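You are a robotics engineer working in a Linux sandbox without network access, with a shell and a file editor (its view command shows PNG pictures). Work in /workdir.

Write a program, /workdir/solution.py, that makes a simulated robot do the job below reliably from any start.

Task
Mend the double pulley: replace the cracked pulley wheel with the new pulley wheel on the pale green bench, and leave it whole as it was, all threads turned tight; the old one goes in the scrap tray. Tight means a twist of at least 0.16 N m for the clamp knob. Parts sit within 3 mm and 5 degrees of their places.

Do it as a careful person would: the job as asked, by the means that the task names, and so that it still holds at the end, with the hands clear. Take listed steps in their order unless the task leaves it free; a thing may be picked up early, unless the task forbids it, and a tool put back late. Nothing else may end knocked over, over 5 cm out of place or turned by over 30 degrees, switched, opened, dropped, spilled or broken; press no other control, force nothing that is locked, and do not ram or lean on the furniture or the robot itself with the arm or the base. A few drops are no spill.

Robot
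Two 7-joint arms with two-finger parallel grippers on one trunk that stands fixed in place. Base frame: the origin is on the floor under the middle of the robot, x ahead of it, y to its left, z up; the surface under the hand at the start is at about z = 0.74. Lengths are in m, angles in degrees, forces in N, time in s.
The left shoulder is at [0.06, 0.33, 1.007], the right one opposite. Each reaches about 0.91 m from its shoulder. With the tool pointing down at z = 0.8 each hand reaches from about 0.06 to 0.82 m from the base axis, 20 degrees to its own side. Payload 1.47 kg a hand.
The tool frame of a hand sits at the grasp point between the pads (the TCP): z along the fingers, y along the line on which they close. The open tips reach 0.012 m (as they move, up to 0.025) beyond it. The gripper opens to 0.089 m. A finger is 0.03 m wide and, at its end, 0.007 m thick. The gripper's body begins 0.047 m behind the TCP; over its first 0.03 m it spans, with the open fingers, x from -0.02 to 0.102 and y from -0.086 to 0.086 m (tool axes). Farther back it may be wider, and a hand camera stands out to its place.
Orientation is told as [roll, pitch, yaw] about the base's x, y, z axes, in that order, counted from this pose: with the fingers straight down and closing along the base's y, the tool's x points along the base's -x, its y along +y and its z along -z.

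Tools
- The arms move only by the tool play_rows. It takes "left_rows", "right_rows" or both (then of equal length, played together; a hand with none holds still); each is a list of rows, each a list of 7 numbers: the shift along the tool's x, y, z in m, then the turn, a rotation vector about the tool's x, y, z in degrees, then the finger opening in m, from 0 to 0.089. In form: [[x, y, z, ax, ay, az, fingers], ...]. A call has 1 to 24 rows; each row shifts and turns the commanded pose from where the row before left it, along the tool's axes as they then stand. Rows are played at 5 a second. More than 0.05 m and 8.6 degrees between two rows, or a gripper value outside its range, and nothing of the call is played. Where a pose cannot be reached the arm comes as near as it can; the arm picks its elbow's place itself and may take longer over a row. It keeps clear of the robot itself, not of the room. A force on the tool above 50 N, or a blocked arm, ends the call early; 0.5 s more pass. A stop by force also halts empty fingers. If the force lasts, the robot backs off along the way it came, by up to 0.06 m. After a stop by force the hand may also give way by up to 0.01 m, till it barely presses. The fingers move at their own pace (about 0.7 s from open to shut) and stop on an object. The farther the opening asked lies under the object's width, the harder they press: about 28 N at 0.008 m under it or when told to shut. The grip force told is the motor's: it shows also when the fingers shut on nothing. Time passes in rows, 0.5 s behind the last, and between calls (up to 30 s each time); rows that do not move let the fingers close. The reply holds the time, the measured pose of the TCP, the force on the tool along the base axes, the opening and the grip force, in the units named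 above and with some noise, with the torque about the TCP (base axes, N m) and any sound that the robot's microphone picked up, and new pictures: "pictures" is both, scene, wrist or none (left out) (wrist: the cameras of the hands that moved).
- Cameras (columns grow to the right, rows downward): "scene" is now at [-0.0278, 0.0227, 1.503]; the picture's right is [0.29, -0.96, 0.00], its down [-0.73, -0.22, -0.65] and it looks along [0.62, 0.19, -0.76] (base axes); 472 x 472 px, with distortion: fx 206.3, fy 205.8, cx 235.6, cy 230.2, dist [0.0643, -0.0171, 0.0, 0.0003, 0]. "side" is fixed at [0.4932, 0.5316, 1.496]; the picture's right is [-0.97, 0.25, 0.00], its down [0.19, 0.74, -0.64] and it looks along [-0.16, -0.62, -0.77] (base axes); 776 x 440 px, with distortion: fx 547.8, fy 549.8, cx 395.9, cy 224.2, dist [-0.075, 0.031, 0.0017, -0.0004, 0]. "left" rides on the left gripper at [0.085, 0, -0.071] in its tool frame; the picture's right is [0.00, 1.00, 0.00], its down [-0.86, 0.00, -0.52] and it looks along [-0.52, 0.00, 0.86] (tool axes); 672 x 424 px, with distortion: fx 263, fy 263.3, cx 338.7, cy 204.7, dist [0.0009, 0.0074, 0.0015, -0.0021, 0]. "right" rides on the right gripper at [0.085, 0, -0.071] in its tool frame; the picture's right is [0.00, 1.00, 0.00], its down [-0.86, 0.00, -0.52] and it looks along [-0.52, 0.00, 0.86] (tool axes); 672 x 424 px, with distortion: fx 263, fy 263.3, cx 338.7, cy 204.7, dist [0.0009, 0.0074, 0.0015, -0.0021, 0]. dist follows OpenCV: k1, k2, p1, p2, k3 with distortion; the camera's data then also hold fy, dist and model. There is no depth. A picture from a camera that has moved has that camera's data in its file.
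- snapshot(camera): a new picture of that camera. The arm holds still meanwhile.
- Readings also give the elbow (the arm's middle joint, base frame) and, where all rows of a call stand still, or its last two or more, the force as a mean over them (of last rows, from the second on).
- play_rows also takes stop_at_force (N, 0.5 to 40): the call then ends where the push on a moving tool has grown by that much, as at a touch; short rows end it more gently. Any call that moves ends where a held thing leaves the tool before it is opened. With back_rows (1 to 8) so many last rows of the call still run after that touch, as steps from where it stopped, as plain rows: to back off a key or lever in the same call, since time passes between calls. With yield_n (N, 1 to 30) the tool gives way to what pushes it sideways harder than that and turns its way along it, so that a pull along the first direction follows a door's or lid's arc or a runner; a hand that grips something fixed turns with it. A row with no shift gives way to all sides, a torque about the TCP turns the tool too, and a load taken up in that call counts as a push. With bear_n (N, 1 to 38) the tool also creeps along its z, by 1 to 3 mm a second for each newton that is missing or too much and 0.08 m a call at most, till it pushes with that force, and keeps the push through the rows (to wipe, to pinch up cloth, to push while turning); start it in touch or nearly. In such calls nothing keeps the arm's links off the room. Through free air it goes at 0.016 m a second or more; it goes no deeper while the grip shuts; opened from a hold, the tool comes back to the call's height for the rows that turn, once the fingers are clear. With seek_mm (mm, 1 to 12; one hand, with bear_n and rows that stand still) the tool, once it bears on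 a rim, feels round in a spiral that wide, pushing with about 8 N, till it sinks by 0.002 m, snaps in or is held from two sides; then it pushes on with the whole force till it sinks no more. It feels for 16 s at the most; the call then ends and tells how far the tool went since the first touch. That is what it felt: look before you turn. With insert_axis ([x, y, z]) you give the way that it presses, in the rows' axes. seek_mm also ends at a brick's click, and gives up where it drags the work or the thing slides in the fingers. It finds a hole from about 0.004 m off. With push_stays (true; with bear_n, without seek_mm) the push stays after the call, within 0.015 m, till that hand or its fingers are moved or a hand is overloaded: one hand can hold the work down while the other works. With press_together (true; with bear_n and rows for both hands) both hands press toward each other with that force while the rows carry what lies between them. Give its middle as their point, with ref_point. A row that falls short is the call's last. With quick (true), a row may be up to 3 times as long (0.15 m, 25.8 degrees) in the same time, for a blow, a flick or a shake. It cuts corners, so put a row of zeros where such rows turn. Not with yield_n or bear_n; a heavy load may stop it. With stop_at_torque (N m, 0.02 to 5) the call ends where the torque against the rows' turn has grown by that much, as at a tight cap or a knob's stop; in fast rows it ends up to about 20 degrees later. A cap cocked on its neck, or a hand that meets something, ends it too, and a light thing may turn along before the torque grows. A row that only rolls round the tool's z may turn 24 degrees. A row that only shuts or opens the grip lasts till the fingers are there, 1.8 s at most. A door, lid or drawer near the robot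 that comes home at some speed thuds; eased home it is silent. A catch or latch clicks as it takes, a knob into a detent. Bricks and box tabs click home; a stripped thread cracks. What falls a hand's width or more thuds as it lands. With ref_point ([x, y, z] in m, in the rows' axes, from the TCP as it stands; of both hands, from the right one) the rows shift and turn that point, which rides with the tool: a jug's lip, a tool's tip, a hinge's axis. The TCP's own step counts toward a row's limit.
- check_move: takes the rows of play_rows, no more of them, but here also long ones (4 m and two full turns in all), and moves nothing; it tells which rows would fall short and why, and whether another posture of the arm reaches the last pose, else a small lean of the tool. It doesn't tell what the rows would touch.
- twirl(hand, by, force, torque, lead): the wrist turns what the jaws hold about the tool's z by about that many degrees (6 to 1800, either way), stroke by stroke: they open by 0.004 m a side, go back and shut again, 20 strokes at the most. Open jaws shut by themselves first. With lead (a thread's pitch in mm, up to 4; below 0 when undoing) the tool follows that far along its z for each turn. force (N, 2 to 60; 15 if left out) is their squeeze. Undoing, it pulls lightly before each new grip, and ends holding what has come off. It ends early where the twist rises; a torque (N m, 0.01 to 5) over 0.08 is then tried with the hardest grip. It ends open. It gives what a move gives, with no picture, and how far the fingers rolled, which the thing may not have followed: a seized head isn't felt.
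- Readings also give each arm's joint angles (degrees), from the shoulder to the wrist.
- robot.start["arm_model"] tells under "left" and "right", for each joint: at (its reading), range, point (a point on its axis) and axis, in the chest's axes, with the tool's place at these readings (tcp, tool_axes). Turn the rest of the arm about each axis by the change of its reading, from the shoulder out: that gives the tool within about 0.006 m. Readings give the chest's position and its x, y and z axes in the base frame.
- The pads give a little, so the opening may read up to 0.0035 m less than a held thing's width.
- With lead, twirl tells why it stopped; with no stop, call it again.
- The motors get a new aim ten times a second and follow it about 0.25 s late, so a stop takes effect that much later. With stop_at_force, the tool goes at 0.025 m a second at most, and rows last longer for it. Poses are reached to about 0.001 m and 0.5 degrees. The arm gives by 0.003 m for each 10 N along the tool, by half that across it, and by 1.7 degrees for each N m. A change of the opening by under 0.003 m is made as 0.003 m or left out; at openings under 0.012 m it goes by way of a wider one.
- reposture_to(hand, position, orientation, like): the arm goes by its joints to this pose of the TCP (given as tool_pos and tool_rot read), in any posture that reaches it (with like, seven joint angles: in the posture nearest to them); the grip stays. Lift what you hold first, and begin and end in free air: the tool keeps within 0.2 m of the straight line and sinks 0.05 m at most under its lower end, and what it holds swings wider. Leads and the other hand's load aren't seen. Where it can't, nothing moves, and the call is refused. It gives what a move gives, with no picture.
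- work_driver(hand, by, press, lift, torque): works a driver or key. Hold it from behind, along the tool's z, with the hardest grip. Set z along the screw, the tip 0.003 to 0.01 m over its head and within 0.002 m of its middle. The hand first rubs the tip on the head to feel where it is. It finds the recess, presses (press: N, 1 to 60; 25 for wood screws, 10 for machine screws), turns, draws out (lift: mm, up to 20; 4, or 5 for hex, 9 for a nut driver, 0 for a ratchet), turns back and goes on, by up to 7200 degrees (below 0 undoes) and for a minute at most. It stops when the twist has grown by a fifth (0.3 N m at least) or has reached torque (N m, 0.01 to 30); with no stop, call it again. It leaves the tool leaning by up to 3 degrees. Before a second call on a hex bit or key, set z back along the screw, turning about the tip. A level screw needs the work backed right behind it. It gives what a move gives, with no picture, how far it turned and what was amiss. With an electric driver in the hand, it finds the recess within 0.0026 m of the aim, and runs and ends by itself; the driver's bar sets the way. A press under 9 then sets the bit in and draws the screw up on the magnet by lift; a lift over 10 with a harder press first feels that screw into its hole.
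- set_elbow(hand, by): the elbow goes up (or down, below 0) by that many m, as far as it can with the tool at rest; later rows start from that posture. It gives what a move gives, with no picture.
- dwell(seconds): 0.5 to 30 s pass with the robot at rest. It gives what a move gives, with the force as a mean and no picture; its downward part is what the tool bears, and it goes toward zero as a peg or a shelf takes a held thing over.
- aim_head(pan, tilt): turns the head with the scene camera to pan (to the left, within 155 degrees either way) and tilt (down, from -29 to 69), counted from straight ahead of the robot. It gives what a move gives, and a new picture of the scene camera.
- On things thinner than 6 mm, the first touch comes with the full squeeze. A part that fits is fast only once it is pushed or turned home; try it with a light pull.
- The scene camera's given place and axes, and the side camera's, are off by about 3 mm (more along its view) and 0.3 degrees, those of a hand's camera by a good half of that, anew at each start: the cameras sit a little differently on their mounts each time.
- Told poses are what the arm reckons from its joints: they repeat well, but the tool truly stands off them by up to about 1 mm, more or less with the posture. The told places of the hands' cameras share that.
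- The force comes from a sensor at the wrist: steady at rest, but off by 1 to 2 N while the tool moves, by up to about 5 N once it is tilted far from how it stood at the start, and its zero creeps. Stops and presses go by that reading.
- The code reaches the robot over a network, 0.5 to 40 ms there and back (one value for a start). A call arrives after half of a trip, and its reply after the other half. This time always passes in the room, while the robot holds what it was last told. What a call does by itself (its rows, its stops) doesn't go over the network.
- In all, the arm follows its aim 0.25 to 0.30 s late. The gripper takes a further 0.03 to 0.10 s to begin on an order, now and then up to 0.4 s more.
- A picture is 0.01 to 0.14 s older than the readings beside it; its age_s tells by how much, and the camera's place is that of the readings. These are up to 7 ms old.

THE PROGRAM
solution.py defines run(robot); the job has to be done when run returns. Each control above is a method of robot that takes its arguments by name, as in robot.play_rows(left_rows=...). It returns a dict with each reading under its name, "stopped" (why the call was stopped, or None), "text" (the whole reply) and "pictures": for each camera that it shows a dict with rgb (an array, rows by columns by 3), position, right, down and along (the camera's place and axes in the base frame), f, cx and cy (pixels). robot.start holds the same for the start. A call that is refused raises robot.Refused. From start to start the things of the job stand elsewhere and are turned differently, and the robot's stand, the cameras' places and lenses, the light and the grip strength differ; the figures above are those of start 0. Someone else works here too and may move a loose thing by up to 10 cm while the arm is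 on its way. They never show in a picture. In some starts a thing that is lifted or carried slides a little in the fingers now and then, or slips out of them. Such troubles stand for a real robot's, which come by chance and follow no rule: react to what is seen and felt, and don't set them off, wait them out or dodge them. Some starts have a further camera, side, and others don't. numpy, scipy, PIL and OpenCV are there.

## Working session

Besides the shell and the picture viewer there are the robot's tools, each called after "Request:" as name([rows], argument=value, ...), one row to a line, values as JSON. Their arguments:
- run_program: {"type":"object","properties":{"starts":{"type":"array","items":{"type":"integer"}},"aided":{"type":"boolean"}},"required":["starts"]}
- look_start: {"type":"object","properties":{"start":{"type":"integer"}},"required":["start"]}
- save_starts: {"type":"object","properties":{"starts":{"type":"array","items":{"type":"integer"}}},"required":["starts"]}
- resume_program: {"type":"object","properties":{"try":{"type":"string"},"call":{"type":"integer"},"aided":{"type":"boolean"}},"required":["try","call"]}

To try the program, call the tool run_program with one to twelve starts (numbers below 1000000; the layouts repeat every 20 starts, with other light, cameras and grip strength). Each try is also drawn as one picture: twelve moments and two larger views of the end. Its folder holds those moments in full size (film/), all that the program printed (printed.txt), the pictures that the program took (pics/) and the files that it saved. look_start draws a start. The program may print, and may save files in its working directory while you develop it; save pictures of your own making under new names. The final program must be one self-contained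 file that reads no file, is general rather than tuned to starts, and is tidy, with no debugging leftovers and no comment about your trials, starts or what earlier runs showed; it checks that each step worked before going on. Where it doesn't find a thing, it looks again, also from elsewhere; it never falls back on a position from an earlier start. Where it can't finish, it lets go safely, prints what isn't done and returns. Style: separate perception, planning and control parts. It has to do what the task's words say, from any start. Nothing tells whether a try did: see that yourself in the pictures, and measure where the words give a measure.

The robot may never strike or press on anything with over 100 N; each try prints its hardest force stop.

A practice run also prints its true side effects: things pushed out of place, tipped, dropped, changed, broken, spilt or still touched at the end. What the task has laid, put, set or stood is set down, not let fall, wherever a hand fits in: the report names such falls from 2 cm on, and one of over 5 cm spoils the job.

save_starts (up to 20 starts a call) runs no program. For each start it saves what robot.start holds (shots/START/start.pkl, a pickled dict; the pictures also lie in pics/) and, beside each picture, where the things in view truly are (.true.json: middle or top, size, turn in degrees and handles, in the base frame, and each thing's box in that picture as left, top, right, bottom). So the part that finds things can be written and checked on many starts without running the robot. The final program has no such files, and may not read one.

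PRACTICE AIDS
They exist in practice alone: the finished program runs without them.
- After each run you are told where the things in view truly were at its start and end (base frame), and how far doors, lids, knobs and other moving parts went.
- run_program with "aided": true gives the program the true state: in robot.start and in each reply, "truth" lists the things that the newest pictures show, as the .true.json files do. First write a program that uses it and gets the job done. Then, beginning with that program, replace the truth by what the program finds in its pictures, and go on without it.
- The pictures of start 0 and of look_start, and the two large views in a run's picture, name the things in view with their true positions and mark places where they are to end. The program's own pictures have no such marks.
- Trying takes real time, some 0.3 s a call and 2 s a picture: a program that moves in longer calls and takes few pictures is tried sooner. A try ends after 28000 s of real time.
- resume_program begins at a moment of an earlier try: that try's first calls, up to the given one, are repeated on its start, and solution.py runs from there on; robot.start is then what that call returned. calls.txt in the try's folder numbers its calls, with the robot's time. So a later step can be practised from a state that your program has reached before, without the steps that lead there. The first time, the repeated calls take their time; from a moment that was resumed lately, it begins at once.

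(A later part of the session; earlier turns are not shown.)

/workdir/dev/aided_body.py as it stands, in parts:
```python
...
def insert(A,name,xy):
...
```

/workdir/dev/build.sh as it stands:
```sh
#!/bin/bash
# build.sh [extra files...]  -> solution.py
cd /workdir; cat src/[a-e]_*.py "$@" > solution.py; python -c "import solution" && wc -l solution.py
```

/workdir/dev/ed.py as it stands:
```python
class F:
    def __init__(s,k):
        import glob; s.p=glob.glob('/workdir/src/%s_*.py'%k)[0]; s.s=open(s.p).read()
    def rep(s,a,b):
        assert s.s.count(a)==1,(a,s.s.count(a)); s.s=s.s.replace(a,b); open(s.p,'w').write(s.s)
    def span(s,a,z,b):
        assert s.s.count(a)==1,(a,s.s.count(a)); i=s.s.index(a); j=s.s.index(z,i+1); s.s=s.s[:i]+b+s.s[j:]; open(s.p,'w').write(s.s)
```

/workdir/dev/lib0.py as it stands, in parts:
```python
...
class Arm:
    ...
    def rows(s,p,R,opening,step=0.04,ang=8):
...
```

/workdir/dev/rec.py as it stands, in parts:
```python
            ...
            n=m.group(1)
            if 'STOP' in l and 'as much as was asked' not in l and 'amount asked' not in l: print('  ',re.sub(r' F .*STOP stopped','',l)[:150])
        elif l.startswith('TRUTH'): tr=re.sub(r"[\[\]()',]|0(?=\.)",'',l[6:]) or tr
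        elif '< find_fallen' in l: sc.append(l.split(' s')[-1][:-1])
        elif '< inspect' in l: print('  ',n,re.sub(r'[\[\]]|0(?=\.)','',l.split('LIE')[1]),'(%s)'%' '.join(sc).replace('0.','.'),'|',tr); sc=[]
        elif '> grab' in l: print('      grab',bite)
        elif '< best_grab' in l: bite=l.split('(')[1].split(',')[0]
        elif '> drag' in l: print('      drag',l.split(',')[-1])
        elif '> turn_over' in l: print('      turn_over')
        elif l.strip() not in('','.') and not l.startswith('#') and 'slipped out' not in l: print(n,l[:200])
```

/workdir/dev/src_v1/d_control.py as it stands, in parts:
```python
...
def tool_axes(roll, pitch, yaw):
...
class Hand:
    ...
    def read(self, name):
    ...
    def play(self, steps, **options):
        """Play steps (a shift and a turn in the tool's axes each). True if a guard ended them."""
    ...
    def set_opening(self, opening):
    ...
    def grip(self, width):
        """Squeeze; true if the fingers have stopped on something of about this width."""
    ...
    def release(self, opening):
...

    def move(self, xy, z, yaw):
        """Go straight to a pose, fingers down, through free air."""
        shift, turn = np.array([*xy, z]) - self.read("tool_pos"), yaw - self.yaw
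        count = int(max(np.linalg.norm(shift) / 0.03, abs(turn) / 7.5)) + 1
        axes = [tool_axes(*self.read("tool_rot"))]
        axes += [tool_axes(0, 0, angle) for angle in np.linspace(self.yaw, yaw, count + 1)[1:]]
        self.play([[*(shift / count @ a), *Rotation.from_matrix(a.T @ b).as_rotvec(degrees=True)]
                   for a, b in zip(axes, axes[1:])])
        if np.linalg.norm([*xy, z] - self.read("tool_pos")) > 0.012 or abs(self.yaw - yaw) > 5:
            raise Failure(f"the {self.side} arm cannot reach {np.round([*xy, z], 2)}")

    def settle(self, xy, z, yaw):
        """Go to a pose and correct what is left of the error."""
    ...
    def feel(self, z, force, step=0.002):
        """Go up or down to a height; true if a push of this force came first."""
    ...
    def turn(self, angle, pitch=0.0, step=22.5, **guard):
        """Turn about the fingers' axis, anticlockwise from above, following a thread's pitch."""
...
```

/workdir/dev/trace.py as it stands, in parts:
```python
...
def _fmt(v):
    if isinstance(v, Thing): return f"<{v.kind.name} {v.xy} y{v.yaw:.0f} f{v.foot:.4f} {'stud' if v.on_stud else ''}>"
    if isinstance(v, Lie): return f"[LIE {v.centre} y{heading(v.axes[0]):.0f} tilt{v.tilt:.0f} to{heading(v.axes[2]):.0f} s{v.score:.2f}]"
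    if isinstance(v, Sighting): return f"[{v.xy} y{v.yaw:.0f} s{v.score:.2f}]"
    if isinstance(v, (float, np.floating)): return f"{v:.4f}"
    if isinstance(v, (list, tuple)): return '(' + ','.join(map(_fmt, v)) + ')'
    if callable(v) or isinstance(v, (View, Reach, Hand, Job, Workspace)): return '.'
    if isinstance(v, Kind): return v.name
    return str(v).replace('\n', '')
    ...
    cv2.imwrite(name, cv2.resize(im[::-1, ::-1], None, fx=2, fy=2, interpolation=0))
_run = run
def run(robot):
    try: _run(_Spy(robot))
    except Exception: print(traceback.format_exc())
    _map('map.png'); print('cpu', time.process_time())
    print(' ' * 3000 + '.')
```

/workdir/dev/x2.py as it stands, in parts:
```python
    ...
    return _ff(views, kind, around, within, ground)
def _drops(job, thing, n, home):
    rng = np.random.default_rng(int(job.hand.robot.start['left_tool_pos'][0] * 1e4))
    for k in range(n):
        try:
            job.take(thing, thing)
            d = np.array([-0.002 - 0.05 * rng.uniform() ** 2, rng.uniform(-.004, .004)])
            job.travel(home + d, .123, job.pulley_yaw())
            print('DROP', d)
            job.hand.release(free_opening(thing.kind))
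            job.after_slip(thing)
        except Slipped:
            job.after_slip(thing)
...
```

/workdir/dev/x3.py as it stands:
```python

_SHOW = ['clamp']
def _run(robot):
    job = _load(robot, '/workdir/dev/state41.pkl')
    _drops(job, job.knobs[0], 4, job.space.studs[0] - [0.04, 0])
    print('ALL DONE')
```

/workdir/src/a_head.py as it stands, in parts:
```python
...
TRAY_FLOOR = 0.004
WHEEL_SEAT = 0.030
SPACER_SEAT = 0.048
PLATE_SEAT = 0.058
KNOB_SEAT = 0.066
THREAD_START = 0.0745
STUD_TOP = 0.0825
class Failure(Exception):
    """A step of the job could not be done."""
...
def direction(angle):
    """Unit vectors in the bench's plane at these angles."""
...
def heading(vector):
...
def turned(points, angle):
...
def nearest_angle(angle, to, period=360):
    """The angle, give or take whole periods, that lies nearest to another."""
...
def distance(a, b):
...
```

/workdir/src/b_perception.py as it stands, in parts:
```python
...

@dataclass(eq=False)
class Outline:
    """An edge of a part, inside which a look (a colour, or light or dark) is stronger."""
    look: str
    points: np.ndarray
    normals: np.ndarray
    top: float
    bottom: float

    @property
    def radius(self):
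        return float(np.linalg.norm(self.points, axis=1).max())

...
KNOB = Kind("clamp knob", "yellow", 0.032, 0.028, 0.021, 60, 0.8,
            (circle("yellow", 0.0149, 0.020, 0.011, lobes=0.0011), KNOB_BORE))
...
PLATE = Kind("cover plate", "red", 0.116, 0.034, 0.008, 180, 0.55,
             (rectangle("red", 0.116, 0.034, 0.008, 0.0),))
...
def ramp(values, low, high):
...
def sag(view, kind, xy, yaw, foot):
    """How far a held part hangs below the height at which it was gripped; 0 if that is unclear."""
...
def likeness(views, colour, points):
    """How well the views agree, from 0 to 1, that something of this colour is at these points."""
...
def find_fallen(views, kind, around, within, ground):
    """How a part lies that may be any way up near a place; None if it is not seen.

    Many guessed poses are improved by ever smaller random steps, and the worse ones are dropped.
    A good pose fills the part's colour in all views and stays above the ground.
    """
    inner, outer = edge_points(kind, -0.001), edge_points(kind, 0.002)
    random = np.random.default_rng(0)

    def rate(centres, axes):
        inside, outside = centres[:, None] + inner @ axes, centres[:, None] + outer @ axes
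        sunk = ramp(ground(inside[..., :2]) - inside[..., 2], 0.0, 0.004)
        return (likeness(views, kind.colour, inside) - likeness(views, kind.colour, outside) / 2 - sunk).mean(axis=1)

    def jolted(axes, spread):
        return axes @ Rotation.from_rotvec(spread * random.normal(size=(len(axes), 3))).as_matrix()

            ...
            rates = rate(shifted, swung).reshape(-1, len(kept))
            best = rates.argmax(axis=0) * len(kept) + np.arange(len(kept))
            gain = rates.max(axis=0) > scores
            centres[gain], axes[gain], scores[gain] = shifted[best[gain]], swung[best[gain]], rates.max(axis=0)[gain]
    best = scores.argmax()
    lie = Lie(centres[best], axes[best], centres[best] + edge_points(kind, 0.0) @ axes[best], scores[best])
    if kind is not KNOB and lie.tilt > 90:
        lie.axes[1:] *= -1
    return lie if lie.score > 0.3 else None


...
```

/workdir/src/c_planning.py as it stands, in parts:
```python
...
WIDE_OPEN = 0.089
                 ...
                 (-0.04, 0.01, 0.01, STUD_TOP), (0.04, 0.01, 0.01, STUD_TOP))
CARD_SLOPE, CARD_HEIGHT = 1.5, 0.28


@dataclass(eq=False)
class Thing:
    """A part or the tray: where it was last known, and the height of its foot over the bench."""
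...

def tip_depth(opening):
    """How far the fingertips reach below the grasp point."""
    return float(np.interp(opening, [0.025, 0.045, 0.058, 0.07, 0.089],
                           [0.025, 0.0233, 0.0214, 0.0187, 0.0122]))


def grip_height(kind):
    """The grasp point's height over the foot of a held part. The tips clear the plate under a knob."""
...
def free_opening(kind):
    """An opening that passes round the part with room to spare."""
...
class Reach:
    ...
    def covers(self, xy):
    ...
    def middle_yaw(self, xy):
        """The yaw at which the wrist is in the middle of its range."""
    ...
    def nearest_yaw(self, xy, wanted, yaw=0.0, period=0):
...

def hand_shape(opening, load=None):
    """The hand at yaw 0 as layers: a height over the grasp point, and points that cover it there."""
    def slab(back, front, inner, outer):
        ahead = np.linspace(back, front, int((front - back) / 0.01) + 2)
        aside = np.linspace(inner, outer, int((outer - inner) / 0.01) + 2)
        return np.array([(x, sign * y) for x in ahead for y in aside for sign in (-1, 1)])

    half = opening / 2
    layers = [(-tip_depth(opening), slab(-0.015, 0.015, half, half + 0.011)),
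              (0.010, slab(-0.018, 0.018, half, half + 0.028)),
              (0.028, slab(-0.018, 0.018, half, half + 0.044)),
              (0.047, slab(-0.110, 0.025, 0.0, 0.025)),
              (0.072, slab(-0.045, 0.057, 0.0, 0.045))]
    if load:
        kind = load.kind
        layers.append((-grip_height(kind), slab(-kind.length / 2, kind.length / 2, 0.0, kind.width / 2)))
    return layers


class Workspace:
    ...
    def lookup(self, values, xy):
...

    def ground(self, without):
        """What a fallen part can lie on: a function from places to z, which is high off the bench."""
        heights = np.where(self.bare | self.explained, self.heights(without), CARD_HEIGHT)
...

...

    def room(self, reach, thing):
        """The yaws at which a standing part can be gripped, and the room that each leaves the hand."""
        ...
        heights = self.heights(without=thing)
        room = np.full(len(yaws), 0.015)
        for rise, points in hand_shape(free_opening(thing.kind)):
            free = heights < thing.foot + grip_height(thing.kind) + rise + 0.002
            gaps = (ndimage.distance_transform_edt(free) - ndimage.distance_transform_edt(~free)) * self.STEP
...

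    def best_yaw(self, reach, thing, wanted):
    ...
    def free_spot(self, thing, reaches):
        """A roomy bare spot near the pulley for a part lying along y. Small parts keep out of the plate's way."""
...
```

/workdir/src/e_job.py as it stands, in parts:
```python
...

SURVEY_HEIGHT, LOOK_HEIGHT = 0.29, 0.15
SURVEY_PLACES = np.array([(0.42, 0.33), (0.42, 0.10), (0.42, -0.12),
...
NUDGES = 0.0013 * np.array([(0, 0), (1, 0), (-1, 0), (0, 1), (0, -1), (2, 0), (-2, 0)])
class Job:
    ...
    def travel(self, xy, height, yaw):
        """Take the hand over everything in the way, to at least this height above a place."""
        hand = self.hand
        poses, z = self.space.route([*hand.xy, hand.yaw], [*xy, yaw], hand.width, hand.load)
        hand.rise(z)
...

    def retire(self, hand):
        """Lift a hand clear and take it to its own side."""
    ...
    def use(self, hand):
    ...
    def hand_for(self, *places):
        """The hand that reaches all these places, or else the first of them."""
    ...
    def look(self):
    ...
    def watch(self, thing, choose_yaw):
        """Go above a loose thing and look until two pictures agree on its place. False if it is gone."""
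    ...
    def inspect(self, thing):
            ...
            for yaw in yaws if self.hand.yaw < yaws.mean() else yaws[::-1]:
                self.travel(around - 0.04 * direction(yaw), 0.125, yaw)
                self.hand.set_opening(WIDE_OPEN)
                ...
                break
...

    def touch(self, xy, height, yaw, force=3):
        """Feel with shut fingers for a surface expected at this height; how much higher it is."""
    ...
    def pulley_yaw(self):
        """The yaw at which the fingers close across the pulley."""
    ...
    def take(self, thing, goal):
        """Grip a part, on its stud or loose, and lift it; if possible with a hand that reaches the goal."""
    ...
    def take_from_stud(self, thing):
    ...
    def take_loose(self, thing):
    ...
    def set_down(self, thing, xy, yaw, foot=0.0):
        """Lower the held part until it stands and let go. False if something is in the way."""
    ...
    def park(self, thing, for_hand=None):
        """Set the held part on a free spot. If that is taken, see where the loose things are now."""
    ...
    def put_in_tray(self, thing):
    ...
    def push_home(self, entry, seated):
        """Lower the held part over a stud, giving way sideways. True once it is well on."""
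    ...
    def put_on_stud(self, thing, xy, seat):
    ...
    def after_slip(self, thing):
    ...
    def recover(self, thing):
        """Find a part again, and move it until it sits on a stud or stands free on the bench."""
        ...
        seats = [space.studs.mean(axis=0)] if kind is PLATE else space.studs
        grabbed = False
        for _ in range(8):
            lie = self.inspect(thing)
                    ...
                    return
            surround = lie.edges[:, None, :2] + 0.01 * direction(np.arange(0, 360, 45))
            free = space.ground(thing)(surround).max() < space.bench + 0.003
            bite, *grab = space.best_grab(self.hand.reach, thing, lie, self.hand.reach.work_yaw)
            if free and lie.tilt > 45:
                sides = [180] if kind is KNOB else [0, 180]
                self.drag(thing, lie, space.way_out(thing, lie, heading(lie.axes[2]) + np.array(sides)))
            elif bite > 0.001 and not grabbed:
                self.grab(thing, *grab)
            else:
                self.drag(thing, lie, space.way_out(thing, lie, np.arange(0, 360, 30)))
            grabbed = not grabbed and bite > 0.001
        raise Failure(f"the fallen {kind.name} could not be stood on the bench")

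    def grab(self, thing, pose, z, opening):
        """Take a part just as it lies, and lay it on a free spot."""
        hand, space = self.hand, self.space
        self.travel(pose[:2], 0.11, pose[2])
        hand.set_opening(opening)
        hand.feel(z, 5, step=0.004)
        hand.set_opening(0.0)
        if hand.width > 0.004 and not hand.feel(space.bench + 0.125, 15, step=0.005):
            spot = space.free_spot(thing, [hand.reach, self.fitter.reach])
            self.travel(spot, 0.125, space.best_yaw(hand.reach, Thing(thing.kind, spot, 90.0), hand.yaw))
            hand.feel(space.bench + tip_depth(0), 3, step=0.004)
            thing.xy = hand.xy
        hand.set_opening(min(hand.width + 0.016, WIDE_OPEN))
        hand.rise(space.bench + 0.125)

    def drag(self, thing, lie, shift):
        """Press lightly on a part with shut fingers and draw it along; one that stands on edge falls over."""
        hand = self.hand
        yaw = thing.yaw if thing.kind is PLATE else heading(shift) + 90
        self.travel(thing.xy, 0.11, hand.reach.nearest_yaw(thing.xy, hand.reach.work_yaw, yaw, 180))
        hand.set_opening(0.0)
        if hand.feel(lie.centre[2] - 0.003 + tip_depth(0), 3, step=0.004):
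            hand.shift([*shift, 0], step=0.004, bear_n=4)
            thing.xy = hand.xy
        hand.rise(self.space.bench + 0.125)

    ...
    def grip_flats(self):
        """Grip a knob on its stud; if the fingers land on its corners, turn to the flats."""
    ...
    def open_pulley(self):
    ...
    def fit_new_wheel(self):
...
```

```bash
cd /workdir && grep -n -B8 -A3 "left the tool" runs/011_start2/printed.txt | cut -c1-200 | head -30; grep -l "left the tool" runs/*/printed.txt
```

```text
140-#  > park (.,<clamp knob [0.5697 0.0402] y208 f0.0741 stud>) 
141-#   > free_spot (.,<clamp knob [0.5697 0.0402] y208 f0.0741 stud>,[0.5698 0.0802],(.,.)) 
142-#   < free_spot [0.464 0.082]
143-#   > best_yaw (.,.,<clamp knob [0.464 0.082] y90 f0.0000 >,90) 
144-#   < best_yaw 90.0000
145-#   > set_down (.,<clamp knob [0.464 0.082] y90 f0.0000 >,[0.464 0.082],90.0000) 
146-#    > route (.,(0.5701,0.0399,208.3000),(0.4640,0.0820,90.0000),0.0276,<clamp knob [0.464 0.082] y90 f0.0000 >) 
147-#    < route (([ 0.464  0.082 90.   ]),0.8795)
148:94 play t_rows=2 t 157.3 [0.5701, 0.0398, 0.8656] [0.0, 0.2, -151.7] F [0.0, -0.1, -0.2] T -0.01 w 0.0161 J [-30, 46] STOP stopped in row 1 (left hand): the held thing left the tool; the commanded
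149-95 dwel econds=0.5 t 158.3 [0.5702, 0.0398, 0.8655] [0.0, 0.2, -151.7] F [0.03, -0.03, -0.16] T -0.01 w 0.0161 J [-30, 46]  
150-#  > after_slip (.,<clamp knob [0.464 0.082] y90 f0.0000 >) 
151-The clamp knob slipped out of the fingers.
runs/011_start2/printed.txt
runs/015_start16/printed.txt
runs/015_start25/printed.txt
runs/015_start29/printed.txt
runs/015_start30/printed.txt
runs/016_start30/printed.txt
runs/018_start40/printed.txt
runs/019_start41/printed.txt
```

```bash
cd /workdir && python - <<'E'
import sys; sys.path.insert(0,'dev')
from ed import F
b=F('b')
b.span("        sunk = ramp(","    def jolted",'''        gaps = inside[..., 2] - ground(inside[..., :2])
        fill = likeness(views, kind.colour, inside) - likeness(views, kind.colour, outside) / 2
        return (fill - ramp(gaps, 0.0, -0.004)).mean(axis=1) - ramp(gaps.min(axis=1), 0.003, 0.03)

''')
b.rep("and stays above the ground.","and rests on the ground.")
b.rep("lie.score > 0.3 else","lie.score > 0.4 else")
c=F('c')
c.rep('''def tip_depth(''','''@dataclass
class Grab:
    """A way to take a fallen part. The bite is how far the fingertips get below its middle."""
    xy: np.ndarray
    z: float
    yaw: float
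    lean: float
    opening: float
    bite: float


def tip_depth(''')
c.rep("CARD_SLOPE, CARD_HEIGHT = 1.5, 0.28\n","CARD_SLOPE, CARD_HEIGHT = 1.5, 0.28\nLEAN_LOW, LEAN_HIGH = -20, 60\n")
c.rep('''def hand_shape(opening, load=None):
    """The hand at yaw 0 as layers: a height over the grasp point, and points that cover it there."""
''','''def hand_shape(opening, load=None, lean=0.0):
    """Points under the hand and its load, from the grasp point at yaw 0. A lean raises the camera."""
''')
c.rep('''    return layers
''','''    points = np.concatenate([np.insert(flat, 2, rise, axis=1) for rise, flat in layers])
    return Rotation.from_euler("y", lean, degrees=True).apply(points)
''')
c.span("    def ground(self","    def room(self",'''    def ground(self, thing):
        """What a fallen part can lie on, as z for any places: not off the bench or on a look-alike."""
        possible = self.bare | self.explained
        for other in self.things:
            if other is not thing and other.kind.colour == thing.kind.colour:
                possible &= np.linalg.norm(self.cells - other.xy, axis=-1) > other.kind.length / 2
        heights = np.where(possible, self.heights(without=thing), CARD_HEIGHT)
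        return lambda xy: self.bench + self.lookup(heights, xy)

    def lowest(self, heights, shape, poses):
        """The lowest z of the grasp point at which the hand is clear in all these poses (x, y, yaw)."""
        under = np.array([pose[:2] + turned(shape[:, :2], pose[2]) for pose in poses])
        return self.bench + float((self.lookup(heights, under) - shape[:, 2]).max())

    def best_grab(self, reach, thing, lie):
        """The best way to take a fallen part. A knob that has to be turned over is taken with a lean."""
        kind, heights, tilt_to = thing.kind, self.heights(without=thing), heading(lie.axes[2])
        on_side = kind is not PLATE and 15 < lie.tilt < 150
        yaws = reach.yaws(thing.xy, tilt_to, 90) if on_side else reach.yaws(thing.xy, thing.yaw, kind.period)
        options = [(lie.centre, yaw, 0, 0.0) for yaw in yaws]
        if kind is PLATE:
            options += [(lie.centre + along * lie.axes[0], yaw, 0, -0.001) for along in (-0.03, 0.03) for yaw in yaws]
        if kind is KNOB and lie.tilt > 30:
            options += [(lie.centre + lie.axes[2] * [0.008, 0.008, 0], yaw, LEAN_LOW, 0.006)
                        for yaw in (reach.yaws(thing.xy, tilt_to + 180, 360) if on_side else yaws)]
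        rated = []
        for point, yaw, lean, bonus in options:
            opening = np.ptp(lie.edges[:, :2] @ direction(yaw + 90)) + 0.01
            down, aside = tip_depth(opening) * direction(lean)
            xy = point[:2] + 0.7 * aside * direction(yaw)
            z = max(self.lowest(heights, hand_shape(opening, lean=lean), [(*xy, yaw)]) + 0.001, point[2] + down - 0.015)
            grab = Grab(xy, z, yaw, lean, opening, point[2] + down - z)
            rated.append((min(grab.bite, 0.008) + bonus - 1e-5 * abs(yaw - reach.work_yaw), grab))
        return max(rated, key=lambda pair: pair[0])[1]

    def leaning_yaw(self, reach, thing, xy, lean):
        """The yaw near the usual one at which a leaning hand gets lowest over a place."""
        heights = ndimage.maximum_filter(self.heights(without=thing), 7)
        shape = hand_shape(free_opening(thing.kind), lean=lean)
        return reach.work_yaw + min(range(-60, 61, 15), key=lambda turn: 2e-5 * abs(turn) + self.lowest(
            heights, shape, [(*xy, reach.work_yaw + turn)]))

    def way_out(self, thing, lie, angles):
        """Of these directions, the shift that takes a fallen part to the most open ground."""
        ground, stages = self.ground(thing), np.linspace(0.2, 1.4, 7)[:, None, None, None]
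        surround = lie.edges[:, None, :2] + 0.02 * stages * direction(np.arange(0, 360, 45))
        return min(0.045 * direction(angles), key=lambda shift: ground(surround + stages * shift).mean())

''')
c.rep('''        room = np.full(len(yaws), 0.015)
        for rise, points in hand_shape(free_opening(thing.kind)):
''','''        shape, room = hand_shape(free_opening(thing.kind)), np.full(len(yaws), 0.015)
        for rise in np.unique(shape[:, 2]):
            points = shape[shape[:, 2] == rise, :2]
''')
d=F('d')
d.span("    def move(self","        self.play([[*(shift",'''    def move(self, xy, z, yaw, lean=0.0):
        """Go straight to a pose through free air."""
        shift = np.array([*xy, z]) - self.read("tool_pos")
        start, goal = np.array([*self.read("tool_rot")[:2], self.yaw]), np.array([0, lean, yaw])
        count = int(max(np.linalg.norm(shift) / 0.03, np.linalg.norm(goal - start) / 7.5)) + 1
        axes = [tool_axes(*angles) for angles in np.linspace(start, goal, count + 1)]
''')
e=F('e')
e.span("            surround = ","    def drag(",'''            surround = lie.edges[:, None, :2] + 0.01 * direction(np.arange(0, 360, 45))
            on_edge = lie.tilt > 45 and space.ground(thing)(surround).max() < space.bench + 0.003
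            grab = space.best_grab(self.hand.reach, thing, lie)
            if on_edge and kind is not KNOB:
                self.drag(thing, lie, heading(lie.axes[2]) + np.array([0, 180]))
            elif grab.bite > 0.001 and not missed:
                missed = not self.relay(thing, lie, grab)
            else:
                self.drag(thing, lie, np.arange(0, 360, 30))
                missed = False
        raise Failure(f"the fallen {kind.name} could not be stood on the bench")

    def relay(self, thing, lie, grab):
        """Take a part just as it lies and lay it on a free spot, nearer to upright if the grab leans."""
        hand, space = self.hand, self.space
        self.travel(grab.xy, RESCUE_HEIGHT, grab.yaw)
        hand.set_opening(grab.opening)
        hand.move(grab.xy, hand.z, grab.yaw, grab.lean)
        hand.feel(grab.z, 5, step=0.004)
        hand.set_opening(0.0)
        held = not hand.feel(space.bench + RESCUE_HEIGHT, 15, step=0.005) and hand.width > 0.004
        if held:
            spot = space.free_spot(thing, [hand.reach, self.fitter.reach])
            lean = min(grab.lean + lie.tilt, LEAN_HIGH) if grab.lean else 0.0
            top_to_camera = grab.yaw + hand.reach.work_yaw + 180 - heading(lie.axes[2])
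            wanted = nearest_angle(top_to_camera, hand.reach.middle_yaw(spot)) if thing.kind is KNOB else grab.yaw
            yaw = (space.leaning_yaw(hand.reach, thing, spot, lean) if lean
                   else space.best_yaw(hand.reach, Thing(thing.kind, spot, 90.0), wanted))
            self.travel(spot, RESCUE_HEIGHT, yaw)
            hand.move(spot, hand.z, yaw, lean)
            hand.feel(space.bench + 0.02, 3, step=0.004)
        thing.xy = hand.xy
        hand.set_opening(min(hand.width + 0.016, WIDE_OPEN))
        hand.rise(space.bench + RESCUE_HEIGHT)
        hand.move(hand.xy, hand.z, hand.yaw)
        return held

''')
e.rep('''    def drag(self, thing, lie, shift):''','''    def drag(self, thing, lie, angles):''')
e.rep('''        hand = self.hand
        yaw = thing.yaw if''','''        hand, shift = self.hand, self.space.way_out(thing, lie, angles)
        yaw = thing.yaw if''')
e.rep("self.travel(thing.xy, 0.11,","self.travel(thing.xy, RESCUE_HEIGHT,")
e.rep("hand.rise(self.space.bench + 0.125)","hand.rise(self.space.bench + RESCUE_HEIGHT)")
e.rep("direction(yaw), 0.125, yaw)","direction(yaw), RESCUE_HEIGHT, yaw)")
e.rep("SURVEY_HEIGHT, LOOK_HEIGHT = 0.29, 0.15","SURVEY_HEIGHT, LOOK_HEIGHT, RESCUE_HEIGHT = 0.29, 0.15, 0.13")
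e.rep("        grabbed = False\n        for _ in range(8):","        missed = False\n        for _ in range(10):")
s=open('dev/x2.py').read()
s=s.replace("def _drops(job, thing, n, home):","def _drops(job, thing, n, home, height=.123, lean=0):").replace("job.travel(home + d, .123, job.pulley_yaw())","job.travel(home + d, .123, job.pulley_yaw())\n            if lean:\n                job.hand.move(home + d, job.hand.z, rng.uniform(50, 130), rng.uniform(45, 60)); job.hand.feel(.74 + height + rng.uniform(0, .02), 4, step=.005)")
s=s.replace("            job.after_slip(thing)\n        except","            job.hand.rise(.87); job.hand.move(job.hand.xy, job.hand.z, job.hand.yaw)\n            job.after_slip(thing)\n        except")
open('dev/x2.py','w').write(s)
s=open('dev/rec.py').read()
s=s.replace("elif '> grab' in l: print('      grab',bite)","elif '> relay' in l: print('      relay',l.split('GRAB')[1])").replace("        elif '< best_grab' in l: bite=l.split('(')[1].split(',')[0]\n","        elif '< relay False' in l: print('      missed')\n")
open('dev/rec.py','w').write(s)
s=open('dev/trace.py').read()
s=s.replace("    if isinstance(v, Sighting)","    if isinstance(v, Grab): return f'GRAB y{v.yaw:.0f} l{v.lean} o{v.opening:.3f} b{v.bite:.4f}'\n    if isinstance(v, Sighting)").replace("' ' * 3000","' ' * 2100")
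open('dev/trace.py','w').write(s)
E
sed -i 's/_drops(job, job.knobs\[0\], 4, job.space.studs\[0\] - \[0.04, 0\])/_drops(job, job.knobs[0], 5, job.space.studs.mean(axis=0) - [0.11, 0.04], .04, 1)/' dev/x3.py; dev/build.sh dev/trace.py dev/x2.py dev/x3.py;  python dev/t4.py 020
```

```text
1415 solution.py
020_start41/case02 clamp knob None [([0.068, -0.083, 0.152], 56), ([0.436, 0.233, 0.75], 0)]
020_start41/case03 clamp knob [-1.6 -0.1  7.6] tilt 159/0 s0.57 [0.436, 0.233, 0.75]
020_start41/case12 clamp knob no truth [394.4  92.5 750.1] 176 0.79
020_start41/case15 clamp knob no truth [465.6   4.1 750.3] 179 0.80
020_start41/case16 clamp knob no truth [507.    9.  750.6] 177 0.75
020_start41/case17 clamp knob no truth [508.1  49.4 750.7] 175 0.74
020_start41/case18 clamp knob no truth [509.3  86.3 750.8] 176 0.71
18 good 0:78 0:77 0:77 0:76 0:76 0:75 0:77 180:71 180:80 180:80 180:80 s each 6.4826235506269665
```

Request:
resume_program(try="019_start41", call=171, aided=true)

```text
start 41: the program ran to its end; ended at 1157 s after 370 calls; force stops 0; side effects: none; picture: runs/021_start41/film.png
truly, at the start (base frame, m): cover plate middle [0.57, 0.13, 0.802], turned -90.0 degrees; pulley wheel middle [0.57, 0.17, 0.779], turned -90.0 degrees; pulley wheel middle [0.495, 0.296, 0.749], turned -116.0 degrees; clamp knob middle [0.57, 0.17, 0.817], turned -90.0 degrees; clamp knob middle [0.57, 0.09, 0.817], turned -90.0 degrees; cracked pulley wheel middle [0.57, 0.09, 0.779], turned -90.0 degrees; scrap tray top [0.557, -0.079, 0.744], turned -106.0 degrees; ribbed roller middle [0.452, -0.225, 0.768], turned -90.0 degrees; ribbed roller middle [0.53, -0.225, 0.768], turned -90.0 degrees; scrap tray middle [0.557, -0.079, 0.755], turned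 -106.0 degrees; knobbly roller middle [0.452, -0.295, 0.768], turned -90.0 degrees; knobbly roller middle [0.53, -0.295, 0.768], turned -90.0 degrees; smooth roller middle [0.608, -0.225, 0.768], turned -90.0 degrees; ribbed roller middle [0.608, -0.295, 0.768], turned -90.0 degrees; ribbed roller middle [0.452, -0.365, 0.768], turned -90.0 degrees; knobbly roller middle [0.53, -0.365, 0.768], turned -90.0 degrees
truly, at the end (base frame, m): cover plate middle [0.57, 0.13, 0.802], turned -90.0 degrees; pulley wheel middle [0.57, 0.17, 0.779], turned -90.0 degrees; pulley wheel middle [0.495, 0.296, 0.749], turned -116.0 degrees; clamp knob middle [0.466, 0.019, 0.75], turned -106.0 degrees; clamp knob middle [0.436, 0.233, 0.75], turned -30.0 degrees; cracked pulley wheel middle [0.57, 0.09, 0.779], turned -90.0 degrees; scrap tray top [0.557, -0.079, 0.744], turned -106.0 degrees; scrap tray middle [0.557, -0.079, 0.755], turned -106.0 degrees; ribbed roller middle [0.452, -0.365, 0.768], turned -90.0 degrees; keeper rail middle [0.37, -0.53, 0.747], turned -92.0 degrees; ribbed roller middle [0.452, -0.225, 0.768], turned -90.0 degrees; ribbed roller middle [0.53, -0.225, 0.768], turned -90.0 degrees; knobbly roller middle [0.452, -0.295, 0.768], turned -90.0 degrees; keeper rail middle [0.422, -0.53, 0.747], turned -88.0 degrees; leaflet middle [0.788, 0.149, 0.873], turned -90.0 degrees; knobbly roller middle [0.53, -0.365, 0.768], turned -90.0 degrees
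>) 
#    < sightings ([[0.4365 0.2323] y32 s0.91])
#    > sightings (.,.,clamp knob,[0.4362 0.232 ],0.1200,<clamp knob [0.4362 0.232 ] y31 f0.0000 >) 
#    < sightings ()
#   > find_fallen ((.,.,.,.),clamp knob,[0.4639 0.0288],0.1500,.) 
#   < find_fallen [LIE [0.4655 0.0194 0.7483] y13 tilt0 to120 s0.77]
#  < inspect [LIE [0.4655 0.0194 0.7483] y13 tilt0 to120 s0.77]
ALL DONE
cpu 177.674747161
                                                                                                                                                                                                                                                                                                                                                                                                                                                                                                                                                                                                                                                                                                                                                                                                                                                                                                                                                                                                                                                                                                                                                                                                                                                                                                                                                                                                                                                                                                                                                                                                                                                                                                                                                                                                                                                                                                                                                                                                                                                                                  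                                                                                                  .
```

```bash
cd /workdir && python dev/rec.py 021 | cut -c1-150 | sed 's/clamp kno //g; s/ (\.[0-9 .]*)//' | grep -v '\^\^\|File "'
```

```text
== runs/021_start41
14 DROP [-0.043  -0.0013]
   43  .3664 .0303 .7502 y46 tilt178 to64 s.79 | .367 .03 .75 -17.0 180
      relay  y106 l-20 o0.039 b0.0049) 
   71  .4641 .0136 .7527 y-164 tilt88 to-77 s.81 | .465 .013 .754 14.0 90
      relay  y103 l-20 o0.042 b0.0073) 
   96  .4662 .0208 .7483 y-104 tilt1 to95 s.77 | .467 .021 .75 75.0 0
111 DROP [-0.0246  0.0014]
   127  .4591 .1177 .7503 y102 tilt174 to54 s.79 | .467 .021 .75 75.0 0
      relay  y102 l-20 o0.039 b0.0050) 
   156  .4559 .0273 .7501 y153 tilt63 to-117 s.80 | .456 .026 .752 153.0 56
      relay  y63 l-20 o0.042 b0.0047) 
   182  .4638 .0175 .7483 y-2 tilt1 to6 s.77 | .464 .017 .75 179.0 0
194 DROP [-0.0179 -0.0023]
   207  .4607 .102  .7525 y-152 tilt88 to122 s.80 | .461 .102 .754 -148.0 90
      relay  y302 l-20 o0.042 b0.0072) 
   233  .4668 .0231 .7484 y-152 tilt1 to38 s.77 | .467 .023 .75 89.0 0
247 DROP [-0.0297  0.0037]
   271  .4177 .0057 .7499 y116 tilt179 to-34 s.79 | .418 .006 .75 -126.0 180
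      relay  y116 l-20 o0.039 b0.0046) 
   295  .4689 .0264 .7504 y-111 tilt60 to-61 s.79 | .47 .025 .752 165.0 56
      relay  y119 l-20 o0.042 b0.0051) 
   319  .4643 .0219 .7483 y179 tilt1 to89 s.77 | .465 .022 .75 12.0 0
331 DROP [-0.0427 -0.0034]
   344  .4075 .0843 .7525 y16 tilt89 to108 s.82 | .408 .084 .754 18.0 90
      relay  y288 l-20 o0.042 b0.0072) 
   370  .4655 .0194 .7483 y13 tilt0 to120 s.77 | .466 .019 .75 -106.0 0
370 ALL DONE
370 cpu 177.674747161
```

```bash
cd /workdir && python - <<'E'
import sys,glob,re; sys.path.insert(0,'dev')
for run in sorted(glob.glob('runs/015*')):
    out=[]
    for l in open(run+'/printed.txt'):
        if '> push_home' in l: seat=float(l.split(',')[-1].split(')')[0])
        m=re.match(r'\d+ .*?\[[-\d.]+, [-\d.]+, ([\d.]+)\]',l)
        if m: z=float(m.group(1))
        if '< push_home' in l: out.append(round((z-seat)*1e3,1))
    print(out,end=' ')
from ed import F
e=F('e')
e.span("    def take(self","    def close_on",'''    def take(self, thing, goal):
        """Grip a part, on its stud or loose, and lift it; if possible with a hand that reaches the goal."""
        for attempt in range(6):
            self.use(self.hand_for(thing.xy, goal.xy))
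            from_stud = self.unscrew if thing.kind is KNOB else self.lift_off
            if from_stud(thing) if thing.on_stud else self.take_loose(thing):
                return
            self.hand.release(free_opening(thing.kind))
            self.hand.rise(self.space.bench + LOOK_HEIGHT)
            if attempt:
                self.recover(thing)
        raise Failure(f"the {thing.kind.name} could not be gripped")

''')
e.rep('''    def take_from_stud(self, thing):''','''    def lift_off(self, thing):''')
e.rep('''        if kind is KNOB:
            yaw = nearest_angle(thing.yaw, yaw, kind.period)
''','')
e.rep('''        yaw = space.best_yaw(hand.reach, Thing(thing.kind, spot, 90.0), hand.reach.work_yaw)
''','''        yaw = space.best_yaw(hand.reach, Thing(thing.kind, spot, 90.0), hand.yaw)
''')
e.span("    def put_in_tray","    def push_home",'''    def put_in_tray(self, thing):
        """Set the held part on the tray's floor, and see that the tray is still round it."""
        hand, tray = self.hand, self.tray

        def yaw():
            return hand.reach.nearest_yaw(tray.xy, hand.reach.work_yaw, tray.yaw, 180)

        if hand.reach.covers(tray.xy) and not self.watch(tray, yaw):
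            raise Failure("the scrap tray is not to be seen")
        if not hand.reach.covers(tray.xy):
            self.park(thing, for_hand=self.hand_for(tray.xy))
            return False
        if not self.set_down(thing, tray.xy, yaw(), TRAY_FLOOR):
            return False
        self.watch(tray, yaw)
        return distance(tray.xy, thing.xy) < 0.04

''')
e.rep("giving way sideways. True once it is well on.","giving way sideways. True if it gets down to its seat.")
e.rep("return hand.z < entry - 0.004","return hand.z < seated + 0.0035")
e.span("    def put_on_stud","    def recover(",'''    def put_on_stud(self, thing, xy, seat):
        """Seat the held part. If it has slid in the fingers or does not go on, park it instead."""
        hand, kind, yaw = self.hand, thing.kind, self.pulley_yaw()
        level = self.space.bench + grip_height(kind)
        aim = xy - self.grip_offset * direction(yaw)
        if hand is self.fitter:
            self.travel(aim, 0.0, yaw)
            slid = sag(self.look(), kind, hand.xy + xy - aim, yaw, hand.z - grip_height(kind)) > 0.004
            for nudge in () if slid else turned(NUDGES, yaw):
                hand.settle(aim + nudge, level + STUD_TOP + 0.012, yaw)
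                if self.push_home(level + STUD_TOP, level + seat):
                    thing.xy, thing.yaw, thing.foot, thing.on_stud = xy, yaw, seat, True
                    hand.release(free_opening(kind))
                    return True
                hand.rise(level + STUD_TOP + 0.012)
        self.park(thing)
        return False

    def handle(self, thing, finish, goal=None):
        """Take a part and finish with it. After a slip or a miss, grip it afresh and try again."""
        lost = False
        for _ in range(8):
            try:
                if lost:
                    self.recover(thing)
                    lost = False
                if self.hand.load is not thing:
                    self.take(thing, goal or thing)
                if finish(thing):
                    return
            except Slipped:
                print(f"The {thing.kind.name} slipped out of the fingers.")
                thing.xy, lost = self.hand.xy, True
                self.hand.release(free_opening(thing.kind))
                self.hand.rise(self.space.bench + LOOK_HEIGHT)
        raise Failure(f"the {thing.kind.name} could not be put in its place")

    def install(self, thing, xy, seat, secure=None):
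        """Put a part on the pulley and secure it. If that fails, take it off and begin again."""
        for _ in range(3):
            self.handle(thing, lambda part: self.put_on_stud(part, xy, seat))
            if secure is None or secure(thing):
                return
            self.handle(thing, self.park)
        raise Failure(f"the {thing.kind.name} does not go down on its seat")

    def press_down(self, plate):
        return any(abs(self.touch(plate.xy, KNOB_SEAT, force)) < 0.002 for force in (3, 15))

    # ---- fallen parts ----

''')
e.rep('''    def touch(self, xy, height, yaw, force=3):''','''    def touch(self, xy, height, force=3):''')
e.rep("hand, z = self.hand, self.space.bench + height + tip_depth(0)","hand, yaw, z = self.hand, self.pulley_yaw(), self.space.bench + height + tip_depth(0)")
e.rep("self.touch(space.studs[0], top, self.pulley_yaw())","self.touch(space.studs[0], top)")
e.rep('''            if lie.tilt < 10 and thing.foot < 0.004:
''','''            ground = space.ground(thing)
            if lie.tilt < 10 and thing.foot < 0.004 and ground(lie.edges[:, :2]).mean() < space.bench + 0.002:
''')
e.rep("space.ground(thing)(surround)","ground(surround)")
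e.span("    def relay(self","    def drag(",'''    def relay(self, thing, lie, grab):
        """Take a part just as it lies and lay it on a free spot, nearer to upright if the grab leans."""
        hand, space = self.hand, self.space
        self.travel(grab.xy, RESCUE_HEIGHT, grab.yaw)
        hand.set_opening(grab.opening)
        hand.move(grab.xy, hand.z, grab.yaw, grab.lean)
        hand.feel(grab.z, 5, step=0.004)
        hand.set_opening(0.0)
        height = 0.1 + hand.z - lie.edges[:, 2].min()
        held = not hand.feel(space.bench + height, 15, step=0.005) and hand.width > 0.004
        if held:
            hand.load = thing
            spot = space.free_spot(thing, [hand.reach, self.fitter.reach])
            yaw, lean = space.laying_pose(hand.reach, thing, lie, grab, spot)
            self.travel(spot, height, yaw)
            hand.move(spot, hand.z, yaw, lean)
            hand.feel(space.bench + 0.02, 3, step=0.004)
        thing.xy = hand.xy
        hand.release(min(hand.width + 0.016, WIDE_OPEN))
        hand.rise(space.bench + RESCUE_HEIGHT)
        hand.move(hand.xy, hand.z, hand.yaw)
        return held

''')
F('c').span("    def leaning_yaw","    def way_out",'''    def laying_pose(self, reach, thing, lie, grab, spot):
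        """The yaw and lean in which to lay down a grabbed part: a knob upright, or ready to be turned over."""
        if not grab.lean:
            top_to_camera = nearest_angle(grab.yaw + reach.work_yaw + 180 - heading(lie.axes[2]), reach.middle_yaw(spot))
            return self.best_yaw(reach, Thing(thing.kind, spot, 90.0), top_to_camera if lie.tilt > 30 else grab.yaw), 0.0
        lean = min(grab.lean + lie.tilt, LEAN_HIGH)
        heights = ndimage.maximum_filter(self.heights(without=thing), 7)
        shape = hand_shape(free_opening(thing.kind), lean=lean)
        yaws = reach.work_yaw + np.array([0, -15, 15, -30, 30, -45, 45, -60, 60])
        return min(yaws, key=lambda yaw: self.lowest(heights, shape, [(*spot, yaw)])), lean

''')
e.span("    def grip_flats","    def unscrew",'''    def grip_flats(self):
        """Grip a knob on its stud; if the fingers land on its corners, turn to the flats."""
        hand = self.hand
        for _ in range(3):
            if not hand.grip(KNOB.width):
                break
            if hand.width < KNOB.width + 0.0015:
                return True
            hand.set_opening(free_opening(KNOB))
            hand.turn(25 * np.sign(hand.reach.middle_yaw(hand.xy) - hand.yaw))
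        return False

''')
e.rep('''            raise Failure("the fingers do not pass round a clamp knob")
''','''            return False
''')
e.rep('''            self.grip_flats()
            hand.turn(180,''','''            if not self.grip_flats():
                break
            hand.turn(180,''')
e.rep('''                hand.load = knob
                return
''','''                hand.load = knob
                return True
''')
e.rep('''        raise Failure("a clamp knob does not come off")''','''        return False''')
e.rep("Run a knob that sits on its stud down the thread; its twist once it is tight.","Run a knob that sits on its stud down the thread. True once it is tight on the plate.")
e.rep('''            self.grip_flats()
            if stroke < 2''','''            if not self.grip_flats():
                break
            if stroke < 2''')
e.rep('''                return twist
        return None
''','''                proud = self.touch(knob.xy, KNOB_SEAT + KNOB.height)
                print(f"A clamp knob bears {twist:.2f} N m, {1000 * abs(proud):.1f} mm from its seat.")
                knob.foot = KNOB_SEAT + proud
                return abs(proud) < 0.002
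        hand.set_opening(free_opening(KNOB))
        return False
''')
e.span("    def open_pulley","    def scrap_old",'''    def open_pulley(self):
        for part in (*self.knobs, self.plate, self.spacer):
            self.handle(part, self.park)

''')
e.span("    def fit_new_wheel","def run(",'''    def fit_new_wheel(self):
        self.install(self.new_wheel, self.worn_stud, WHEEL_SEAT)

    def close_pulley(self):
        self.install(self.spacer, self.worn_stud, SPACER_SEAT)
        self.install(self.plate, self.space.studs.mean(axis=0), PLATE_SEAT, self.press_down)

    def fit_knobs(self):
        for knob, stud in zip(self.knobs, self.space.studs[::-1]):
            self.install(knob, stud, THREAD_START, self.screw_down)

    def clear_hands(self):
        """Set down or let go of what is still held, and take the hand away."""
        hand = self.hand
        for _ in range(3):
            if hand.load:
                self.park(hand.load)
        if not hand.load:
            hand.set_opening(min(hand.width + 0.012, WIDE_OPEN))
        self.retire(hand)


''')
E
cat > dev/x4.py <<'E'

_SHOW = ['cover', 'clamp', 'brass', 'pulle', 'crack']
_P = {'clamp knob': 0.1, 'cover plate': 0.15, 'brass spacer': 0.45, 'new pulley wheel': 0.6, 'cracked pulley wheel': 0.6}
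class _Faulty:
    def __init__(s, robot):
        s._r = robot; s.start = robot.start; s.Refused = robot.Refused; s.left = None; s.had = None
        s.rng = np.random.default_rng(int(robot.start['left_tool_pos'][0] * 1e4))
    def __getattr__(s, name): return getattr(s._r, name)
    def play_rows(s, **k):
        load = _job[0].hand.load if _job[0] else None
        if load is not s.had:
            s.had = load
            s.left = s.rng.integers(0, 24) if load and s.rng.uniform() < _P[load.kind.name] else None
        key = [a for a in k if a.endswith('_rows')][0]; rows = k[key]
        if s.left is None or s.left >= len(rows):
            if s.left is not None: s.left -= len(rows)
            return s._r.play_rows(**k)
        n, s.left = s.left, None; w = rows[0][6]
        new = rows[:n] + [[*r[:6], w + 0.02] for r in (rows[n:] + [[0] * 7] * 3)[:3]]
        s._r.play_rows(**{**k, key: new})
        r = s._r.play_rows(**{key: [[0] * 6 + [w]] * 2})
        print('FORCED', load.kind.name, r[key[:-4] + 'tool_pos'])
        return dict(r, stopped='forced drop')
_traced = run
_run = _full
def run(robot): _traced(_Faulty(robot))
E
sed -i 's/^_run = run$/_run = _full = run/' dev/trace.py; sed -i "s/' ' \* 2100/' ' * 2600/" dev/trace.py
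python - <<'E'
s=open('/workdir/dev/rec.py').read()
s=s.replace("""elif l.startswith('TRUTH'): tr=re.sub(r"[\\[\\]()',]|0(?=\\.)",'',l[6:]) or tr""","""elif '> inspect' in l: nm=l.split('<')[1].replace('new ','')[:5]; tr=''
        elif l.startswith('TRUTH'): tr=' ; '.join('%.3f %.3f %.3f t%d'%(*t[1],t[3]) for t in eval(l[6:]) if t[0][:5]==nm).replace('0.','.') or tr""").replace("case=0","nm=''").replace("'(%s)'%' '.join(sc).replace('0.','.'),","").replace(" and 'slipped out' not in l"," and 'slipped out' not in l and not l.startswith('cpu')").replace("and 'amount asked' not in l","and 'amount asked' not in l and 'forced drop' not in l")
open('/workdir/dev/rec.py','w').write(s)
E
dev/build.sh dev/trace.py dev/x2.py dev/x4.py
```

```text
[-0.1, -0.3, 0.2, -2.0, -2.0] [0.4, -0.2, 0.3, -1.3, -1.3] [-0.1, -0.4, 0.4, -1.0, -1.0] [-1.1, -1.3, 3.5, -1.4, -1.9] [-1.3, -1.5, 4.3, -0.8, -1.5] [-0.8, -0.6, 0.2, -1.5, -1.5] [-0.2, -0.6, -0.3, -2.3, -1.7] [] [-0.7, -0.4, 0.3, -1.9, -2.0] [-0.2, 0.0, 1.9, -1.0, -1.6] 1454 solution.py
```

Request:
run_program(starts=[46,47], aided=true)

```text
start 46: the program ran to its end; ended at 998 s after 489 calls; force stops 0; side effects: none; picture: runs/022_start46/film.png
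truly, at the start (base frame, m): cover plate middle [0.47, 0.13, 0.802], turned -90.0 degrees; pulley wheel middle [0.47, 0.17, 0.779], turned -90.0 degrees; pulley wheel middle [0.413, 0.309, 0.749], turned -126.0 degrees; clamp knob middle [0.47, 0.17, 0.817], turned -90.0 degrees; clamp knob middle [0.47, 0.09, 0.817], turned -90.0 degrees; cracked pulley wheel middle [0.47, 0.09, 0.779], turned -90.0 degrees; scrap tray top [0.388, -0.079, 0.744], turned -72.0 degrees; ribbed roller middle [0.43, -0.225, 0.768], turned -90.0 degrees; smooth roller middle [0.508, -0.225, 0.768], turned -90.0 degrees; scrap tray middle [0.388, -0.079, 0.755], turned -72.0 degrees; ribbed roller middle [0.352, -0.225, 0.768], turned -90.0 degrees; knobbly roller middle [0.43, -0.295, 0.768], turned -90.0 degrees; ribbed roller middle [0.508, -0.295, 0.768], turned -90.0 degrees; knobbly roller middle [0.352, -0.295, 0.768], turned -90.0 degrees; leaflet middle [0.668, 0.041, 0.873], turned -92.0 degrees; knobbly roller middle [0.43, -0.365, 0.768], turned -90.0 degrees
truly, at the end (base frame, m): cover plate middle [0.311, 0.137, 0.744], turned -90.0 degrees; pulley wheel middle [0.47, 0.17, 0.779], turned -90.0 degrees; brass spacer middle [0.47, 0.17, 0.793], turned -90.0 degrees; pulley wheel middle [0.413, 0.309, 0.749], turned -126.0 degrees; brass spacer middle [0.497, 0.297, 0.745], turned -80.0 degrees; clamp knob middle [0.364, 0.233, 0.75], turned 90.0 degrees; clamp knob middle [0.352, 0.03, 0.75], turned 150.0 degrees; cracked pulley wheel middle [0.383, -0.099, 0.753], turned 42.0 degrees; scrap tray top [0.389, -0.079, 0.744], turned -72.0 degrees; ribbed roller middle [0.352, -0.365, 0.768], turned -90.0 degrees; knobbly roller middle [0.43, -0.365, 0.768], turned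 -90.0 degrees; knobbly roller middle [0.352, -0.295, 0.768], turned -90.0 degrees; keeper rail middle [0.322, -0.53, 0.747], turned -88.0 degrees; knobbly roller middle [0.43, -0.295, 0.768], turned -90.0 degrees; keeper rail middle [0.27, -0.53, 0.747], turned -92.0 degrees; roller frame middle [0.465, -0.53, 0.766], turned -90.0 degrees
                                                                                                                                                                                                                                                                                                                                                                                                                                                                                                                                                                                                                                                                                                                                                                                                                                                                                                                                                                                                                                                                                                                                                                                                                                                                                                                                                                                                                                                                                                                                                                                                                                                                                                                                                                                                                                                                                                                                                                                                                                                                                                                                          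                                                                                                                                                                                                                                                                                                                                                                                                                                                        .

start 47: the program ran to its end; ended at 1056 s after 533 calls; force stops 0; side effects: none; picture: runs/022_start47/film.png
truly, at the start (base frame, m): cover plate middle [0.52, 0.03, 0.802], turned -90.0 degrees; pulley wheel middle [0.52, 0.07, 0.779], turned -90.0 degrees; pulley wheel middle [0.404, 0.106, 0.749], turned -105.0 degrees; clamp knob middle [0.52, 0.07, 0.817], turned -90.0 degrees; clamp knob middle [0.52, -0.01, 0.817], turned -90.0 degrees; cracked pulley wheel middle [0.52, -0.01, 0.779], turned -90.0 degrees; scrap tray top [0.386, -0.096, 0.744], turned -85.0 degrees; scrap tray middle [0.386, -0.096, 0.755], turned -85.0 degrees; ribbed roller middle [0.402, -0.325, 0.768], turned -90.0 degrees; ribbed roller middle [0.48, -0.325, 0.768], turned -90.0 degrees; smooth roller middle [0.558, -0.325, 0.768], turned -90.0 degrees; leaflet middle [0.721, -0.051, 0.873], turned -95.0 degrees; knobbly roller middle [0.402, -0.395, 0.768], turned -90.0 degrees; knobbly roller middle [0.48, -0.395, 0.768], turned -90.0 degrees; ribbed roller middle [0.558, -0.395, 0.768], turned -90.0 degrees; ribbed roller middle [0.402, -0.465, 0.768], turned -90.0 degrees
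truly, at the end (base frame, m): cover plate middle [0.312, 0.053, 0.744], turned -90.0 degrees; pulley wheel middle [0.52, 0.07, 0.779], turned -90.0 degrees; pulley wheel middle [0.52, -0.01, 0.779], turned -106.0 degrees; clamp knob middle [0.52, 0.206, 0.75], turned 90.0 degrees; clamp knob middle [0.52, -0.147, 0.75], turned 90.0 degrees; cracked pulley wheel middle [0.385, -0.095, 0.753], turned -81.0 degrees; scrap tray top [0.386, -0.096, 0.744], turned -85.0 degrees; knobbly roller middle [0.402, -0.395, 0.768], turned -90.0 degrees; ribbed roller middle [0.402, -0.465, 0.768], turned -90.0 degrees; ribbed roller middle [0.402, -0.325, 0.768], turned -90.0 degrees; knobbly roller middle [0.48, -0.395, 0.768], turned -90.0 degrees; knobbly roller middle [0.48, -0.465, 0.768], turned -90.0 degrees; ribbed roller middle [0.48, -0.325, 0.768], turned -90.0 degrees; ribbed roller middle [0.558, -0.395, 0.768], turned -90.0 degrees; knobbly roller middle [0.558, -0.465, 0.768], turned -90.0 degrees; keeper rail middle [0.32, -0.63, 0.747], turned -92.0 degrees
                                                                                                                                                                                                                                                                                                                                                                                                                                                                                                                                                                                                                                                                                                                                                                                                                                                                                                                                                                                                                                                                                                                                                                                                                                                                                                                                                                      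                                                                                                                                                                                                                                                                                                                                                                                                                                                                                                                                                                                                                                                                                                                                                                                                                                                                                                                                                                                                                                                                                                                                                                                                                            .
```

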